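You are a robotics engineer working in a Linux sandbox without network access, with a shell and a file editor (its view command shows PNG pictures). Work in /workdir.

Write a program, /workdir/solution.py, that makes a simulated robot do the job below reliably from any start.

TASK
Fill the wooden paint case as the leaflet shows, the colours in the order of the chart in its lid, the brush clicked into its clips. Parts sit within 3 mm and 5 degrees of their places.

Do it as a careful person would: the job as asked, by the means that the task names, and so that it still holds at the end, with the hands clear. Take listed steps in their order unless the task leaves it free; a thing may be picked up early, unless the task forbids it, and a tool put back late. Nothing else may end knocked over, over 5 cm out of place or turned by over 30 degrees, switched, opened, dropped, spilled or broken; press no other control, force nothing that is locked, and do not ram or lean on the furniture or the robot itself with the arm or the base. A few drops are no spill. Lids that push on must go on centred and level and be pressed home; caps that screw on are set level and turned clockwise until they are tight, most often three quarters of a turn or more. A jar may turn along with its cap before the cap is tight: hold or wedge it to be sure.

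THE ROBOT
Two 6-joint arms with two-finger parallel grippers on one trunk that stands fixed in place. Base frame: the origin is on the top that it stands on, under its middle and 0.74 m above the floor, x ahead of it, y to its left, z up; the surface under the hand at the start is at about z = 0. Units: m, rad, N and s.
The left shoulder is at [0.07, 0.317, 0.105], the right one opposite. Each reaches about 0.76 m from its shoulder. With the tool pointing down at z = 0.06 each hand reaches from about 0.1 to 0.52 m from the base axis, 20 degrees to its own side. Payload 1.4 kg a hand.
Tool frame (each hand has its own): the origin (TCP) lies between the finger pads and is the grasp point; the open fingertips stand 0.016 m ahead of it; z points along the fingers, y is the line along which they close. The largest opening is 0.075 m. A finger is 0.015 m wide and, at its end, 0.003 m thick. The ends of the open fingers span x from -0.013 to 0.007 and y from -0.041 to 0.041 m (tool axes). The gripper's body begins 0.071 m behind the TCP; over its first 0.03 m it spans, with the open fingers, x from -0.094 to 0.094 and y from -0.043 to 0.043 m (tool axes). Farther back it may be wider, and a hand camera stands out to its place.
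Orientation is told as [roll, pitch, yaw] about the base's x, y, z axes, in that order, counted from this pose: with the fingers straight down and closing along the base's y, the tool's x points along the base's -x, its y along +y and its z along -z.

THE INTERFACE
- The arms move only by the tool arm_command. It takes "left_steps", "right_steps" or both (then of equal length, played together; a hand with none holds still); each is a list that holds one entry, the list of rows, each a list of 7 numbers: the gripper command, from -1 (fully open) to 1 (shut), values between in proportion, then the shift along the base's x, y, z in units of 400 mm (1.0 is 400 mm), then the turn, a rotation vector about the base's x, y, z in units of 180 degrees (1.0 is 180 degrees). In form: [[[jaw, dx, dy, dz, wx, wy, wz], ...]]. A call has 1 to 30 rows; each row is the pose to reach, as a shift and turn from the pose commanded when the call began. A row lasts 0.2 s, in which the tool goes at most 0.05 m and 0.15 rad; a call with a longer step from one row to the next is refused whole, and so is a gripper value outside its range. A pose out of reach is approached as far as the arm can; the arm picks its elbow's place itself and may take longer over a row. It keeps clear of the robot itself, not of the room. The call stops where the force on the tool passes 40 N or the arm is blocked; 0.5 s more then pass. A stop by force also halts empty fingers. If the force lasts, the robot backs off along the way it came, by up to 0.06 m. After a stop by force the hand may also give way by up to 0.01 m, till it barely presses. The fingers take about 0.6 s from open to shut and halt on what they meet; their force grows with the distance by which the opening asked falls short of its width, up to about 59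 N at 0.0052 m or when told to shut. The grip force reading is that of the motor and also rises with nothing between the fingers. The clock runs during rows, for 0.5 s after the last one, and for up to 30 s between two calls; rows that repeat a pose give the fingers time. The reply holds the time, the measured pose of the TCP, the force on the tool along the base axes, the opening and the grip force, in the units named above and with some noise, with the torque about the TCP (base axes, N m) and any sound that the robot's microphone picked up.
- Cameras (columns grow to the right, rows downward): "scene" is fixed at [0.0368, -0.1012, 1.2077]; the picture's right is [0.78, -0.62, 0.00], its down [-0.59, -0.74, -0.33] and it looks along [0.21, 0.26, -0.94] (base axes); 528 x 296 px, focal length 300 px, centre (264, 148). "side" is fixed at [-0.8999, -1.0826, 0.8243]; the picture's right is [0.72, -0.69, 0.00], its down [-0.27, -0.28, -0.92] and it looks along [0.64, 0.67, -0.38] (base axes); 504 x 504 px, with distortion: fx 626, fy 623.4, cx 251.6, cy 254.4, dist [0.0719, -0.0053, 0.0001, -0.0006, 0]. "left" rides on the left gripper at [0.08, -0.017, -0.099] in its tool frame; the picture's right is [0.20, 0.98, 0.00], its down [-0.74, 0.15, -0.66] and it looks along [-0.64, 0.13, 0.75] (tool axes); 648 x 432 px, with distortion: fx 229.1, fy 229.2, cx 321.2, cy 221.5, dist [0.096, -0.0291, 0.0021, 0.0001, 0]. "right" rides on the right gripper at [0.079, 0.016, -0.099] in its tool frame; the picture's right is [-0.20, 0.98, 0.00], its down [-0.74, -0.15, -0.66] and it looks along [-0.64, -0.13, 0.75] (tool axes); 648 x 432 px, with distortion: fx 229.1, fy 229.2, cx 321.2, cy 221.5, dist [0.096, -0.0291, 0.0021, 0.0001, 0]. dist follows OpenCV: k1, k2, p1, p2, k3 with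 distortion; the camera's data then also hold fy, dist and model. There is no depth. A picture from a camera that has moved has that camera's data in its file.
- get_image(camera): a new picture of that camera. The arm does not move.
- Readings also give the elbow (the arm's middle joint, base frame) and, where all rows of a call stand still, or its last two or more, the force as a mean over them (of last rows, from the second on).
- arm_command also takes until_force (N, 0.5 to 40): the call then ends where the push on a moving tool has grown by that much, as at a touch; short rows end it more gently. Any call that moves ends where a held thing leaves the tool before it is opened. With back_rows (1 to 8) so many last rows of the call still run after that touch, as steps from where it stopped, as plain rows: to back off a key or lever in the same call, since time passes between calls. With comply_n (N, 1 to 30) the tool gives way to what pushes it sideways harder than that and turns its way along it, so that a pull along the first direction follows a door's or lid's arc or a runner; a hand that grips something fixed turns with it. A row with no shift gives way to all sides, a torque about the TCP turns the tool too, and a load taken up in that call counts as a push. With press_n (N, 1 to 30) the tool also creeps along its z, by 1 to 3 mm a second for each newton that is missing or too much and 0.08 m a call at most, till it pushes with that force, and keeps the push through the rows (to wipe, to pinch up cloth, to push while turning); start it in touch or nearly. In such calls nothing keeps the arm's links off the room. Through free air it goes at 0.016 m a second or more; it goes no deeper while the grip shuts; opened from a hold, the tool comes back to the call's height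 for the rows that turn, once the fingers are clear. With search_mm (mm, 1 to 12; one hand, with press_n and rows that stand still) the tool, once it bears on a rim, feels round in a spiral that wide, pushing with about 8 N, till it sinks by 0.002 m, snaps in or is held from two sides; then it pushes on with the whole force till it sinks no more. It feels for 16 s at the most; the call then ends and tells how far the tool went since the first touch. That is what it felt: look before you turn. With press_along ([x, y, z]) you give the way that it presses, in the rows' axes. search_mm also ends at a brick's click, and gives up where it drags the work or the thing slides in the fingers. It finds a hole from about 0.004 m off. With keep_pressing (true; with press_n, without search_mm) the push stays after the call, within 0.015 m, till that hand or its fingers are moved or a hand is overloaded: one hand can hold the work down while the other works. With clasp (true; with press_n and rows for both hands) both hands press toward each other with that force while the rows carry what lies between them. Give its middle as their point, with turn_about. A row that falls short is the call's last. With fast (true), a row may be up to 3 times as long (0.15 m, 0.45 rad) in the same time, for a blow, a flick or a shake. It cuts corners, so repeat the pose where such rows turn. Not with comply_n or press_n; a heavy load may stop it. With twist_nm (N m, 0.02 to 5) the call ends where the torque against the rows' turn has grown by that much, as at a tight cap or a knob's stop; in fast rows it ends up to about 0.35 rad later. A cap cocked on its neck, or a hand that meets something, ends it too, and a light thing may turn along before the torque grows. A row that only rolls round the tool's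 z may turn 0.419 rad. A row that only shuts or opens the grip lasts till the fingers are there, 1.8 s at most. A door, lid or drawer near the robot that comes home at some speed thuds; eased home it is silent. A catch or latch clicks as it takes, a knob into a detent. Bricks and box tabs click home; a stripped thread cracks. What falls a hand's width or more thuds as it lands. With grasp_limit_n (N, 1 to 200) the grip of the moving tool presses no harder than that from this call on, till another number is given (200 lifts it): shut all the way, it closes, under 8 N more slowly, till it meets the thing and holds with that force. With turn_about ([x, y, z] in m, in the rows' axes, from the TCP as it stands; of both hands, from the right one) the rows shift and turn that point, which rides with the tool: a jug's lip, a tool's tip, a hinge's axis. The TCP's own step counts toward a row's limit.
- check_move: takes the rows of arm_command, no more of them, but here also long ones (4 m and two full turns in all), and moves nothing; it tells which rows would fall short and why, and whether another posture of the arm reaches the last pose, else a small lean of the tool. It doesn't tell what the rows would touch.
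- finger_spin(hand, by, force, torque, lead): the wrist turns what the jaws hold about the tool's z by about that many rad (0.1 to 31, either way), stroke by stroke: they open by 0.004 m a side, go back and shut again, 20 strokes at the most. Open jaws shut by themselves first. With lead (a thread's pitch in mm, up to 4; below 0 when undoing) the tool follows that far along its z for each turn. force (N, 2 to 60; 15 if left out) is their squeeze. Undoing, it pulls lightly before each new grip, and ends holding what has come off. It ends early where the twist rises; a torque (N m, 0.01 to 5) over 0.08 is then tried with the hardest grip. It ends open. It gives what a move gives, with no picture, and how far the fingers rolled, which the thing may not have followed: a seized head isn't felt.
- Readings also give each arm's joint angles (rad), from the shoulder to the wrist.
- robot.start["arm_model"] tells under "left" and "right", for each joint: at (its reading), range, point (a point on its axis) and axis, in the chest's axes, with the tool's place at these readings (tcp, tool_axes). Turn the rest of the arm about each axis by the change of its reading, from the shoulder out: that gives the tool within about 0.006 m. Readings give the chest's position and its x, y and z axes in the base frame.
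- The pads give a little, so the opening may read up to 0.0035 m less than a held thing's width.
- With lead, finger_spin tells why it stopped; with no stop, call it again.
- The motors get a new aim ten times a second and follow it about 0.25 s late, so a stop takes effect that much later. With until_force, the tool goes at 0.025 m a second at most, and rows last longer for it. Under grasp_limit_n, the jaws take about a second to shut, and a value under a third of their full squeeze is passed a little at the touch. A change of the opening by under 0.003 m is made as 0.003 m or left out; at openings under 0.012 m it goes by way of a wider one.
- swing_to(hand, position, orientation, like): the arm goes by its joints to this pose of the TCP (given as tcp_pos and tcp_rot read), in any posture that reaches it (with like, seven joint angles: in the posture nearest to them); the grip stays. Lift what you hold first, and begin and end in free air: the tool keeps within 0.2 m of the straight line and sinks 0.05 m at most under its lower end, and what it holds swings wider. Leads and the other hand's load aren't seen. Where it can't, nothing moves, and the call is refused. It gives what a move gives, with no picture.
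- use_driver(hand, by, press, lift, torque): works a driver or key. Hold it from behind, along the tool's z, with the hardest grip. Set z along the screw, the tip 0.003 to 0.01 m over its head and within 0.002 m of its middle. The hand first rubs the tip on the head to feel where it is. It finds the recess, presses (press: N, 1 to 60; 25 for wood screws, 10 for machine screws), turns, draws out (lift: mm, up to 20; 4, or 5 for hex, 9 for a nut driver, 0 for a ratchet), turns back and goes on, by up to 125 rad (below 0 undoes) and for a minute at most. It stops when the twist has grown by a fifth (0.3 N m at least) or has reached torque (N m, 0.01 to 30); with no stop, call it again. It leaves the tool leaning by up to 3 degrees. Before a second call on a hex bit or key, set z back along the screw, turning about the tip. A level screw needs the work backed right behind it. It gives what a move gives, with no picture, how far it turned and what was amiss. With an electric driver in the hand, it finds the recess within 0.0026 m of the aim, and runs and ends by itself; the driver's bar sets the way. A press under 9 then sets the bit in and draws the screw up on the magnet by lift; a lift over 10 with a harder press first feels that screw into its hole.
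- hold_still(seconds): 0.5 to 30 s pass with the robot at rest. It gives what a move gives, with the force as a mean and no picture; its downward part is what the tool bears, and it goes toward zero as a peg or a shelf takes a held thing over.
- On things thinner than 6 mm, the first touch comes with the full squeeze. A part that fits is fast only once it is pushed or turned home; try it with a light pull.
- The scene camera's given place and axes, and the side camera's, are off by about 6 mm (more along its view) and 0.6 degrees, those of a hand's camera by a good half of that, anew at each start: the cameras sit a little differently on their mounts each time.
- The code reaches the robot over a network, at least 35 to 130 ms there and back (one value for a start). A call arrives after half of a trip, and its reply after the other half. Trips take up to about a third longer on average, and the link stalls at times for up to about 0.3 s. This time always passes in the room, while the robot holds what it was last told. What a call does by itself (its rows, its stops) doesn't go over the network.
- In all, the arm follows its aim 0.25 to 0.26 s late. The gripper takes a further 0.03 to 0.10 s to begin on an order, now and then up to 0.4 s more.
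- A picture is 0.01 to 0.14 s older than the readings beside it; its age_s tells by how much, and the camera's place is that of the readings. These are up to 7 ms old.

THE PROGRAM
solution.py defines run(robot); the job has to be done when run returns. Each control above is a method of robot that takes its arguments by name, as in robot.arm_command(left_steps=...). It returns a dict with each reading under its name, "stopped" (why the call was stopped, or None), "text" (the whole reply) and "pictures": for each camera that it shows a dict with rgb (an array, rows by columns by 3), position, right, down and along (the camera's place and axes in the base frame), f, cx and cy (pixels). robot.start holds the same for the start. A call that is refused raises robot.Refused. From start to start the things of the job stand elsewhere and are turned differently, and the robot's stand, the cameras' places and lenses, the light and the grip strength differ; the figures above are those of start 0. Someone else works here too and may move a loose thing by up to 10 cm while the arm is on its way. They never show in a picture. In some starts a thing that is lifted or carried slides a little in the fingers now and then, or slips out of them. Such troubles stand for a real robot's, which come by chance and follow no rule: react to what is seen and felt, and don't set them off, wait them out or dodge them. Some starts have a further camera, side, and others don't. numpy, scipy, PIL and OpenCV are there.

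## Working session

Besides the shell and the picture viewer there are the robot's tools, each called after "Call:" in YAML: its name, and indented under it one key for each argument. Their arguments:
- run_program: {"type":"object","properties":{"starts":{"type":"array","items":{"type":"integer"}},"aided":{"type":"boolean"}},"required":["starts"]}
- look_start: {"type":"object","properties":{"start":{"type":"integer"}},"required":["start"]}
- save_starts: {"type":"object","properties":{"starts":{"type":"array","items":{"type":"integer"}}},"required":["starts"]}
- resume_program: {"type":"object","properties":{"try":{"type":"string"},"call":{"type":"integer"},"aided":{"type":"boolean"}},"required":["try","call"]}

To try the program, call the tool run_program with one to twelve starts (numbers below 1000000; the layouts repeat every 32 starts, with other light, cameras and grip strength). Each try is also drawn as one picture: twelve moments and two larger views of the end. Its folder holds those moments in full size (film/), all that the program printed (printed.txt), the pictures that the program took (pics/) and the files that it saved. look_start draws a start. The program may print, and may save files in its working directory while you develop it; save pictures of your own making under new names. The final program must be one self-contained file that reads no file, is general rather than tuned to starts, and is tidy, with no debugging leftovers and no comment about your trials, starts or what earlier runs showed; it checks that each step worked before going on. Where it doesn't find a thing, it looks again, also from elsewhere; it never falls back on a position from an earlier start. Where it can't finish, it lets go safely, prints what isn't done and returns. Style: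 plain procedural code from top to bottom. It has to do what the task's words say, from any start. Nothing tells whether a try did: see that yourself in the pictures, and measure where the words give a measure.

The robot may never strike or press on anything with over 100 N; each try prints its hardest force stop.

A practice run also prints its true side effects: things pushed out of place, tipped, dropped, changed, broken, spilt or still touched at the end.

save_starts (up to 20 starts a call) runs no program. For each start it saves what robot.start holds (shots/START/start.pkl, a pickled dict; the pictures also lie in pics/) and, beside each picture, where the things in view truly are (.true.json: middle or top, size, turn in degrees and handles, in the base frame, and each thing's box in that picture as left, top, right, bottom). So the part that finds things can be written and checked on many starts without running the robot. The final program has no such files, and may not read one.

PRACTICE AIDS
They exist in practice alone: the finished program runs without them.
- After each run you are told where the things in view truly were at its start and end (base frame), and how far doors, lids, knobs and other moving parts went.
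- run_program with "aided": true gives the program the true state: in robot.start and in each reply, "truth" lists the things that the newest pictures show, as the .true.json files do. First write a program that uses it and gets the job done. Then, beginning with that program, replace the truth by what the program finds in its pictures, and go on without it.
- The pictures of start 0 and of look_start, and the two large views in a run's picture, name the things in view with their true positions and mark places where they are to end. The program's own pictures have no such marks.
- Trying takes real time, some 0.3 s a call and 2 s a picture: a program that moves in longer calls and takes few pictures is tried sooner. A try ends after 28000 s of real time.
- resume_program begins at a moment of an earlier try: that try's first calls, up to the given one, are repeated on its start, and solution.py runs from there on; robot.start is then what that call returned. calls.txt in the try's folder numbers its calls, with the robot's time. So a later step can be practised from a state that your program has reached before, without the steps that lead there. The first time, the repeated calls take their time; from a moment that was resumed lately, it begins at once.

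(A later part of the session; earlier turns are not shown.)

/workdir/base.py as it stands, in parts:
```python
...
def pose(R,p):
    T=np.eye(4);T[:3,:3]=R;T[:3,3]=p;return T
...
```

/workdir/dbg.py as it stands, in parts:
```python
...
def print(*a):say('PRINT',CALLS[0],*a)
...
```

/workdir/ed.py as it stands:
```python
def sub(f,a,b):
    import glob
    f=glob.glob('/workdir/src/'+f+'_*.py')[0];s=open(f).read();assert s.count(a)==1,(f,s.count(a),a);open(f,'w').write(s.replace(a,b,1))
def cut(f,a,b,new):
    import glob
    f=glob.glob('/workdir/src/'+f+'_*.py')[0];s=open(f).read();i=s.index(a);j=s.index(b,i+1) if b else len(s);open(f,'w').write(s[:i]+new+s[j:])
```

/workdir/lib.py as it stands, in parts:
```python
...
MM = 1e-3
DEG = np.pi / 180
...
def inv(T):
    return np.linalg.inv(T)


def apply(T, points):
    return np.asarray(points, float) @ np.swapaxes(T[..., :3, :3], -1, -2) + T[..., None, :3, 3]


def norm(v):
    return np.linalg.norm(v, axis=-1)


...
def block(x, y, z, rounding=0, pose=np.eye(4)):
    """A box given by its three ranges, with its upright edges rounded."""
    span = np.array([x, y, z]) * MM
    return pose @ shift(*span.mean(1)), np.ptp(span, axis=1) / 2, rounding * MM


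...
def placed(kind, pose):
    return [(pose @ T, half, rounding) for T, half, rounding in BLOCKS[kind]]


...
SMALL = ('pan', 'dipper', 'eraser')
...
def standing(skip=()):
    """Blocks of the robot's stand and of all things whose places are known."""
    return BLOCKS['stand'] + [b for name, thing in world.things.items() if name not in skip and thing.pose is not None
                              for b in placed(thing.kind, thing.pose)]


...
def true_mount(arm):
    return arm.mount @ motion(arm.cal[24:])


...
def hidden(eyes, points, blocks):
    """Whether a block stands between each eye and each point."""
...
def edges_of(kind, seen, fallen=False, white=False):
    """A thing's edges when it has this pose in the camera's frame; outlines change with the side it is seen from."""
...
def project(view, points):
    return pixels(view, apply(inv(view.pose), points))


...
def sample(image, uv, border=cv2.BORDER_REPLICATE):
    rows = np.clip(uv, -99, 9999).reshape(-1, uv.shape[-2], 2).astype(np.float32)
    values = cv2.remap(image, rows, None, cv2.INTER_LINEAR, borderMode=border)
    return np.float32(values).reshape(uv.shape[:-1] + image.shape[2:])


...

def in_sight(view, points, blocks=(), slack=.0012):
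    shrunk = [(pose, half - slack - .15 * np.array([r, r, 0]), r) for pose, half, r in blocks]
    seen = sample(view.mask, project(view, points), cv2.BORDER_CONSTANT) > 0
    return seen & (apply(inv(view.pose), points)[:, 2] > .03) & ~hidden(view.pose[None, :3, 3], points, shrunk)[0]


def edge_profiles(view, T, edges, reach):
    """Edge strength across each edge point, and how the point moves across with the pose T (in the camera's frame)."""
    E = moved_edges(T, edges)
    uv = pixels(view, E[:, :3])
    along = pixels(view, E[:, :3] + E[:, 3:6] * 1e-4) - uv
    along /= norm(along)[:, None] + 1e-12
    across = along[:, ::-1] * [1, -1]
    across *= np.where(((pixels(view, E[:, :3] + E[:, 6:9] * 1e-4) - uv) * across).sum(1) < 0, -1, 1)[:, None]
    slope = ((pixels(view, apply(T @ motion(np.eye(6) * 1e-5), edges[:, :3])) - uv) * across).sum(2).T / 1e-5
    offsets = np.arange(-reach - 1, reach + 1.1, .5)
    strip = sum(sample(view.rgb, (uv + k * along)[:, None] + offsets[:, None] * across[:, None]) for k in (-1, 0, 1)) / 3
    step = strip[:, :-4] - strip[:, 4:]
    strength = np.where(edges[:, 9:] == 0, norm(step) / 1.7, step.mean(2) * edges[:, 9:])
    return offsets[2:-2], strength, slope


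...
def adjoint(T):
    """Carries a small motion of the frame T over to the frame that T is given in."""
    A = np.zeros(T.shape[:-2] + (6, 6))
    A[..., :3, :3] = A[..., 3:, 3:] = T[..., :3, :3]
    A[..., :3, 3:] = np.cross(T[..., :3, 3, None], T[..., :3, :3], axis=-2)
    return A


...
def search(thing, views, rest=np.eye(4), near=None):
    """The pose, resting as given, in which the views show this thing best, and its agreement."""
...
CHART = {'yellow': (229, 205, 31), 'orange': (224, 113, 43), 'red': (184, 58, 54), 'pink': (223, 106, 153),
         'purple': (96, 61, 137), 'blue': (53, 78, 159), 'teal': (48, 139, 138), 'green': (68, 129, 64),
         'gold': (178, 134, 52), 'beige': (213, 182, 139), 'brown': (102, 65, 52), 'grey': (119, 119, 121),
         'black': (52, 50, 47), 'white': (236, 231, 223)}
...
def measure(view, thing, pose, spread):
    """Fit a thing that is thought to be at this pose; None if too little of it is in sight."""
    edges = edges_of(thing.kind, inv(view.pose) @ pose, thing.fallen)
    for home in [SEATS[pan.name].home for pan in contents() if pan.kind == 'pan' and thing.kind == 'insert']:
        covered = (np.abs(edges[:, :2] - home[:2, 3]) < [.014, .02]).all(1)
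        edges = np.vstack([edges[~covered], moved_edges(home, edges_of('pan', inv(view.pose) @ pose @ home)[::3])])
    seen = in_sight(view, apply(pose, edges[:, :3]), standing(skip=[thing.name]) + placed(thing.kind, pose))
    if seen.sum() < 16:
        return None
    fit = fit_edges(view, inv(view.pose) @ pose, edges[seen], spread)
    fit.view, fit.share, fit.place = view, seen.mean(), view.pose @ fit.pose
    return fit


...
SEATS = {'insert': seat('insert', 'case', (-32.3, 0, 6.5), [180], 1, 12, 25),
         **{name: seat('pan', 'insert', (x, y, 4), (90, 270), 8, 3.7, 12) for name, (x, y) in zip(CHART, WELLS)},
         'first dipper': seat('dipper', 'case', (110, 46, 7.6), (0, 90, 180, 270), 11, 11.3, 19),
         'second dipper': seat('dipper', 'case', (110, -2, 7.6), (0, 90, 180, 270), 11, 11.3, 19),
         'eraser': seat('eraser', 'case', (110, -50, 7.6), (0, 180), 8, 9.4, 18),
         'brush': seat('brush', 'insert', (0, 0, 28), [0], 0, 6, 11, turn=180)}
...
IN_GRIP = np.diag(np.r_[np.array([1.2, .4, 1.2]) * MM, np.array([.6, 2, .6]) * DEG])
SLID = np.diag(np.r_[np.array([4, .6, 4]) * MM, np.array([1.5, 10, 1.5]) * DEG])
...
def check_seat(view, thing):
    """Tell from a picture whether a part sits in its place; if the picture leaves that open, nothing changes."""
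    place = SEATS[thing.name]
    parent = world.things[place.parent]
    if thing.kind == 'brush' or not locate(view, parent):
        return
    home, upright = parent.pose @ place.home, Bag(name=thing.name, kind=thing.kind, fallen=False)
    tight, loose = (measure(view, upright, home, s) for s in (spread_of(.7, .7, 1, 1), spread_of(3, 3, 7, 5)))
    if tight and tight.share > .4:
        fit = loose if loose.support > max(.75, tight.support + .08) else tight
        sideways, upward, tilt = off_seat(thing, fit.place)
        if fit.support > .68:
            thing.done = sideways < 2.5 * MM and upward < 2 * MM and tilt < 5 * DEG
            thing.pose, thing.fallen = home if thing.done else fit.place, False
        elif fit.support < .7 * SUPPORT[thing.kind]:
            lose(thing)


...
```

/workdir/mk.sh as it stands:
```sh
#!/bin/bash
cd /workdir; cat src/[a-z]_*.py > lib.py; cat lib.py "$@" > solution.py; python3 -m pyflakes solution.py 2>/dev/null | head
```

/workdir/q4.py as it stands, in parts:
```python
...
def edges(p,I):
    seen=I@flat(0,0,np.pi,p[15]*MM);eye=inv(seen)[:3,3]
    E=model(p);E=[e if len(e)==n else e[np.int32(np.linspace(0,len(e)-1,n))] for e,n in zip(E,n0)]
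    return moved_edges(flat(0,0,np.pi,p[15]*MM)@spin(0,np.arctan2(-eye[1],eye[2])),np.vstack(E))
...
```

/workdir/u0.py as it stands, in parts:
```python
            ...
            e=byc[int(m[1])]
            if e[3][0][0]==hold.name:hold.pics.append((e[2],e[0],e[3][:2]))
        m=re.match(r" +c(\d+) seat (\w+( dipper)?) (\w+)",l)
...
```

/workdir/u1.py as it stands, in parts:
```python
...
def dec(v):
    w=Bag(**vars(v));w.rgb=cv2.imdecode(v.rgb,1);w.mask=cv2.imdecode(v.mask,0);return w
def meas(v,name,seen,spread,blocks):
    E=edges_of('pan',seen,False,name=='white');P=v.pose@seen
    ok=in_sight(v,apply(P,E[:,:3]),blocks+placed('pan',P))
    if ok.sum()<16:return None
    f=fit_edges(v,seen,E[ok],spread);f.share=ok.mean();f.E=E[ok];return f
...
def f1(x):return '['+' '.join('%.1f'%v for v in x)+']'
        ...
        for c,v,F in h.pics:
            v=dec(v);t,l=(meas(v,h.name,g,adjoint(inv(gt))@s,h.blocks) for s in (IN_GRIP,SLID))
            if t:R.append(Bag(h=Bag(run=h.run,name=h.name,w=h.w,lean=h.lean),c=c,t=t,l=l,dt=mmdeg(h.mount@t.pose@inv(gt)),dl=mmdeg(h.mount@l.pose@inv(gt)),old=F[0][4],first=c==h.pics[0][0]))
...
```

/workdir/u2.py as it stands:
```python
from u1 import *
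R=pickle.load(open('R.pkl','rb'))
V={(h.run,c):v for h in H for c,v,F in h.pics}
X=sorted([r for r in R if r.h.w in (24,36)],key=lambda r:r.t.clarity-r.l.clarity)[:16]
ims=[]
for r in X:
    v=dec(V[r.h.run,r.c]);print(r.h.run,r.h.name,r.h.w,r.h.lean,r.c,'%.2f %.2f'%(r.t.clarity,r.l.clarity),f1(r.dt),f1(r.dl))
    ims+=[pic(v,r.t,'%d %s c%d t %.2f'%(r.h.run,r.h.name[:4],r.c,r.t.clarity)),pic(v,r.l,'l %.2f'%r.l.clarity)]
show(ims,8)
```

View /workdir/v/a.png

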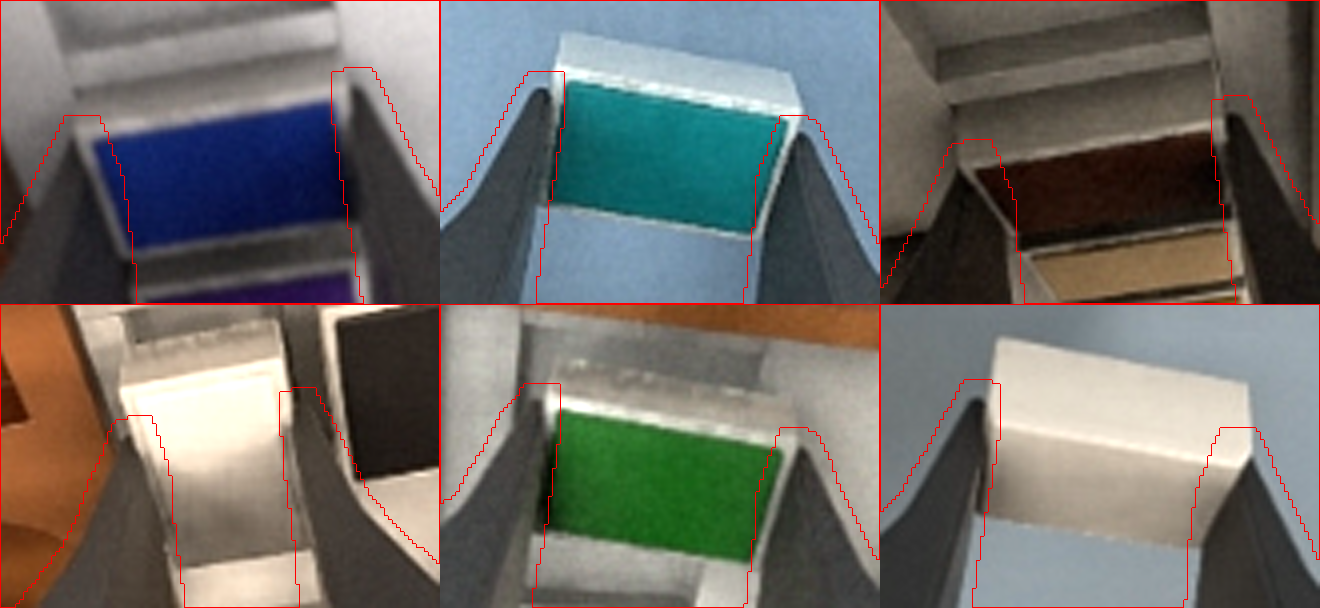

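```bash
cd /workdir && cat > e5.py <<'E'
from ed import *
cut('f','def in_sight(','def edge_profiles','''def in_sight(view, points, blocks=(), gripped=False):
    """Which points the picture shows. The mask is too generous for what lies right between the fingers."""
    if gripped:
        tool, half = view.pose @ inv(true_mount(view.arm)), view.width / 2 / MM
        blocks = blocks + [block((-30, 9), y, (-60, 17), pose=tool) for y in ((half - .5, half + 9), (-half - 9, .5 - half))]
    shrunk = [(pose, half - .0012 - .15 * np.array([r, r, 0]), r) for pose, half, r in blocks]
    seen = gripped | (sample(view.mask, project(view, points), cv2.BORDER_CONSTANT) > 0)
    return seen & (apply(inv(view.pose), points)[:, 2] > .03) & ~hidden(view.pose[None, :3, 3], points, shrunk)[0]


''')
sub('h',"edges = edges_of(thing.kind, inv(view.pose) @ pose, thing.fallen)","edges = edges_of(thing.kind, inv(view.pose) @ pose, thing.fallen, thing.name == 'white')")
sub('h',"    seen = in_sight(view, apply(pose, edges[:, :3]), standing(skip=[thing.name]) + placed(thing.kind, pose))","    blocks = standing(skip=[thing.name]) + placed(thing.kind, pose)\n    seen = in_sight(view, apply(pose, edges[:, :3]), blocks, thing.held and thing.kind in SMALL)")
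sub('j',"kind=thing.kind, fallen=False)","kind=thing.kind, fallen=False, held=False)")
E
python3 e5.py && ./mk.sh && sed -i 's/def meas(v,name,seen,spread,blocks):/def meas(v,name,seen,spread,blocks,mount=None):\n    if mount is not None:v.arm=Bag(mount=mount,cal=np.zeros(30))/; s/blocks+placed(.pan.,P))/blocks+placed("pan",P),mount is not None)/; s/@s,h.blocks) for/@s,h.blocks,h.mount) for/' u1.py && python3 u1.py && python3 u2.py
```

```text
white 121 old [0.3, 0.44, 0.6, 0.81] sup [0.68, 0.85, 0.93, 0.98] clar [0.51, 0.56, 0.74, 0.87] gain [0.0, 0.03, 0.09, 0.19]
   tight [-0.6 -0.0 0.6 0.0 -1.3 0.0] [0.8 0.2 0.9 0.2 1.6 0.3] loose [-0.8 -0.0 1.0 -0.0 -1.5 0.1] [1.9 0.2 1.7 0.7 5.8 0.7]
lean<-20 184 old [0.39, 0.66, 0.86, 1.0] sup [0.7, 0.82, 0.9, 0.98] clar [0.47, 0.57, 0.7, 0.83] gain [0.0, 0.04, 0.23, 0.3]
   tight [-1.0 0.0 0.4 0.0 0.3 0.1] [1.1 0.1 0.9 0.2 1.7 0.3] loose [-1.6 0.0 0.8 0.1 0.8 0.1] [1.7 0.2 2.2 0.6 4.3 0.6]
-20..10 486 old [0.61, 0.72, 0.92, 1.0] sup [0.67, 0.73, 0.88, 0.98] clar [0.47, 0.55, 0.7, 0.84] gain [-0.0, 0.01, 0.07, 0.19]
   tight [-0.4 -0.0 0.2 0.0 -0.7 0.0] [0.8 0.1 0.7 0.2 1.5 0.2] loose [-0.8 -0.0 0.1 0.1 0.1 0.0] [1.3 0.2 1.0 0.5 4.3 0.5]
>10 60 old [0.66, 0.72, 0.84, 0.95] sup [0.62, 0.7, 0.81, 0.88] clar [0.47, 0.52, 0.62, 0.74] gain [0.01, 0.05, 0.06, 0.07]
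   tight [0.1 -0.0 0.3 -0.0 -1.2 0.1] [0.7 0.2 0.5 0.3 1.6 0.2] loose [0.4 -0.1 0.5 -0.2 -2.8 0.1] [1.3 0.3 1.0 0.8 4.3 0.4]
0 pink 36 -44 256 0.47 0.77 [-0.3 -0.2 -2.8 -0.0 6.5 0.2] [-1.2 0.0 -1.4 0.5 13.1 -0.2]
22 orange 36 -24 281 0.42 0.69 [1.7 -0.1 0.6 -0.1 4.2 0.6] [-1.9 0.1 6.6 -0.1 9.7 0.9]
22 orange 36 -24 277 0.32 0.58 [1.5 -0.1 0.1 0.5 5.2 -0.1] [-2.8 -0.2 7.0 -1.1 11.5 1.1]
22 orange 36 -24 287 0.46 0.72 [2.2 -0.1 -0.2 0.0 3.4 0.5] [-1.8 0.1 6.4 -0.0 9.4 1.3]
22 orange 36 -24 290 0.51 0.73 [2.0 -0.1 0.0 -0.1 4.6 0.7] [-1.9 0.1 6.5 -0.2 9.5 1.2]
0 pink 36 -44 253 0.42 0.64 [-0.9 -0.2 -2.5 -0.2 1.5 0.1] [-0.2 0.3 -2.6 1.3 12.3 0.4]
22 orange 36 -24 292 0.53 0.73 [2.0 -0.1 0.1 -0.1 5.0 0.7] [-1.8 0.1 6.4 -0.1 9.4 1.2]
22 orange 36 -13 320 0.53 0.72 [-0.4 -0.2 -0.4 -0.2 -3.1 -0.5] [1.8 -0.3 -0.3 -0.6 -10.1 -0.5]
13 white 36 -40 745 0.42 0.61 [-1.2 -1.1 -0.0 0.3 1.2 -0.1] [-5.3 -0.1 -4.1 0.9 18.8 -1.4]
1 teal 36 0 242 0.64 0.81 [-1.0 -0.0 3.7 -0.1 0.6 -0.1] [0.9 0.0 4.8 -0.3 -8.1 -0.3]
0 green 36 4 411 0.59 0.76 [-1.8 -0.1 0.5 -0.3 -3.2 -0.1] [0.8 -0.1 0.8 -0.4 -12.1 -0.1]
0 green 36 4 422 0.60 0.76 [-1.4 -0.1 0.2 -0.0 -5.2 -0.4] [1.5 -0.1 0.4 0.2 -15.0 -0.1]
0 green 36 4 408 0.61 0.73 [-1.4 -0.1 -0.2 -0.3 -3.9 0.0] [1.2 -0.2 0.1 -0.4 -13.0 -0.0]
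13 white 36 -16 800 0.52 0.64 [-0.4 -0.1 0.3 0.2 -5.0 0.1] [5.4 -0.1 -5.1 -0.6 31.5 -1.5]
0 green 36 4 420 0.57 0.69 [-0.9 -0.2 -0.6 -0.0 -5.9 -0.3] [2.4 -0.2 -1.1 0.9 -15.4 0.3]
22 orange 36 -24 297 0.56 0.68 [1.1 -0.1 1.4 -0.1 -0.3 0.6] [-2.0 -0.0 6.5 -0.2 8.7 1.2]
```

View /workdir/v/a.png

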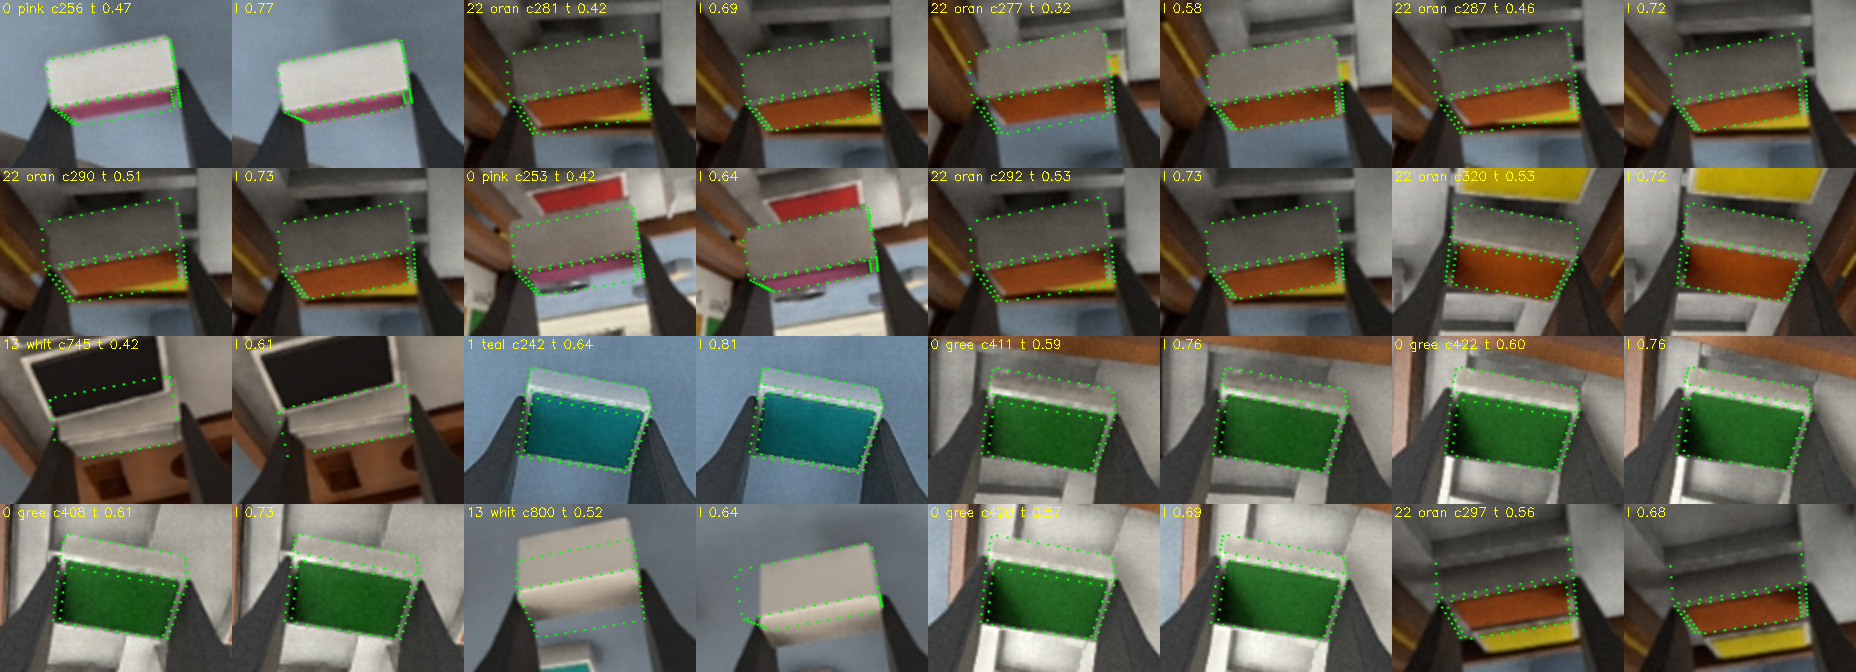

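```bash
cd /workdir && sed -i 's/e\[3\]\[:2\]))/e[3]))/' u0.py && python3 u0.py && cat > u4.py <<'E'
from u1 import *
import re
out=[]
for h in H:
    if h.name not in CHART or h.fallen or h.w not in(24,36):continue
    L=open(f'runs/019_start{h.run}/log.txt').read();c,v,F=h.pics[-1]
    if not re.search(r'c%d IN %s .* ok\n(.*\n){0,3}? +c\d+ seat %s True.*TRUE \[\S+ \S+ -1\.[3-7]\]'%(c,h.name,h.name),L):continue
    ins=[x for x in F if x[0]=='insert' and x[3] is not None]
    if not ins:continue
    home=ins[-1][3]@SEATS[h.name].home;g=h.pics[0][2][0][2];gt=h.mount@g;row=[]
    # the last free picture and the seated one
    v=dec(v);t,l=(meas(v,h.name,g,adjoint(inv(gt))@s,h.blocks,h.mount) for s in (IN_GRIP,SLID))
    c0,v0,F0=h.pics[-2];v0=dec(v0);t0,l0=(meas(v0,h.name,g,adjoint(inv(gt))@s,h.blocks,h.mount) for s in (IN_GRIP,SLID))
    tool=inv(h.mount);up=home[:3,2];fw=tool[:3,0]-up*(tool[:3,0]@up);fw/=norm(fw);A=np.array([fw,np.cross(up,fw),up])
    def off(P):return np.r_[A@(apply(P,[[0,0,.004]])-apply(home,[[0,0,.004]]))[0]*1e3,(A@P[:3,2])[0]/DEG]
    out.append((h.lean,h.w,h.name=='white',[off(P) for P in (g,F[0][3],t.pose,l.pose,F0[0][3],t0.pose,l0.pose)]))
for nm,sel in(('all',lambda o:1),('lean<-20',lambda o:o[0]<-20),('mid',lambda o:-20<=o[0]<=10),('>10',lambda o:o[0]>10),('white',lambda o:o[2])):
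    X=np.array([o[3] for o in out if sel(o)]);print(nm,len(X))
    for k,n in enumerate('gripped old tight loose old0 tight0 loose0'.split()):print('   %-8s'%n,f1(np.median(X[:,k],0)),'sd',f1(1.48*np.median(np.abs(X[:,k]-np.median(X[:,k],0)),0)))
E
python3 u4.py
```

```text
317 1198 721Traceback (most recent call last):
  File "/workdir/u4.py", line 16, in <module>
    out.append((h.lean,h.w,h.name=='white',[off(P) for P in (g,F[0][3],t.pose,l.pose,F0[0][3],t0.pose,l0.pose)]))
                                            ~~~^^^
  File "/workdir/u4.py", line 15, in off
    def off(P):return np.r_[A@(apply(P,[[0,0,.004]])-apply(home,[[0,0,.004]]))[0]*1e3,(A@P[:3,2])[0]/DEG]
                               ~~~~~^^^^^^^^^^^^^^^^
  File "/workdir/lib.py", line 87, in apply
    return np.asarray(points, float) @ np.swapaxes(T[..., :3, :3], -1, -2) + T[..., None, :3, 3]
                                                   ~^^^^^^^^^^^^^
TypeError: 'NoneType' object is not subscriptable
```

```bash
cd /workdir && sed -i 's/    out.append((h.lean/    if F[0][3] is not None and F0[0][3] is not None:out.append((h.lean/' u4.py && python3 u4.py
```

```text
all 131
   gripped  [0.6 0.0 0.5 -0.6] sd [0.8 0.4 0.6 0.8]
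   old      [0.3 0.1 0.7 -0.3] sd [0.8 0.4 0.5 0.7]
   tight    [0.1 0.1 0.5 -0.3] sd [0.6 0.4 0.6 0.9]
   loose    [-0.0 0.2 0.5 -0.2] sd [1.0 0.4 0.7 1.6]
   old0     [0.3 0.1 0.7 -0.0] sd [0.6 0.4 0.5 0.3]
   tight0   [0.0 0.1 0.4 -0.0] sd [0.6 0.4 0.4 0.9]
   loose0   [0.1 0.1 0.4 -0.2] sd [0.8 0.5 0.6 1.5]
lean<-20 23
   gripped  [1.1 -0.1 0.5 -0.9] sd [1.0 0.4 0.5 0.8]
   old      [0.1 -0.1 0.9 -0.0] sd [1.9 0.4 0.4 3.5]
   tight    [0.2 0.0 0.5 -0.4] sd [0.8 0.4 0.6 1.6]
   loose    [-0.7 0.1 0.5 -0.8] sd [1.8 0.4 0.8 3.2]
   old0     [0.6 -0.0 0.7 -0.0] sd [0.5 0.4 0.5 0.2]
   tight0   [0.2 -0.1 0.6 -0.9] sd [0.6 0.4 0.4 1.2]
   loose0   [0.2 -0.1 0.5 -1.2] sd [1.2 0.4 0.7 1.9]
mid 99
   gripped  [0.6 0.0 0.5 -0.6] sd [0.8 0.4 0.6 0.8]
   old      [0.3 0.1 0.6 -0.3] sd [0.7 0.4 0.5 0.7]
   tight    [0.1 0.1 0.5 -0.3] sd [0.6 0.4 0.5 0.8]
   loose    [0.1 0.2 0.5 -0.2] sd [1.0 0.5 0.7 1.0]
   old0     [0.2 0.1 0.6 -0.0] sd [0.7 0.4 0.5 0.3]
   tight0   [-0.0 0.1 0.3 0.0] sd [0.6 0.4 0.4 0.8]
   loose0   [0.1 0.1 0.3 -0.1] sd [0.7 0.4 0.5 1.5]
>10 9
   gripped  [0.3 0.2 1.1 0.3] sd [0.3 0.2 0.6 0.9]
   old      [0.3 0.4 1.1 -0.1] sd [0.3 0.4 0.8 0.9]
   tight    [0.1 0.3 1.1 -0.0] sd [0.3 0.3 0.8 0.9]
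   loose    [-0.1 0.4 0.3 0.9] sd [0.5 0.3 1.9 2.4]
   old0     [0.4 0.4 0.9 0.0] sd [0.4 0.5 0.7 0.4]
   tight0   [0.0 0.2 0.8 0.4] sd [0.5 0.5 0.5 0.3]
   loose0   [-0.2 0.2 1.1 1.0] sd [0.6 0.5 0.8 2.4]
white 6
   gripped  [0.8 -0.1 0.6 -0.7] sd [1.0 0.3 0.8 1.1]
   old      [0.5 -0.1 1.5 0.1] sd [0.3 0.4 0.3 2.1]
   tight    [-0.2 0.0 0.1 -0.3] sd [0.4 0.4 0.3 1.7]
   loose    [-0.7 0.2 -0.6 -0.5] sd [0.3 0.4 0.7 1.6]
   old0     [0.6 -0.1 1.1 0.2] sd [0.5 0.4 0.7 0.2]
   tight0   [-0.4 -0.1 -0.0 1.1] sd [1.1 0.1 0.3 1.7]
   loose0   [-0.7 0.1 -0.3 1.2] sd [2.4 0.4 3.1 1.7]
```

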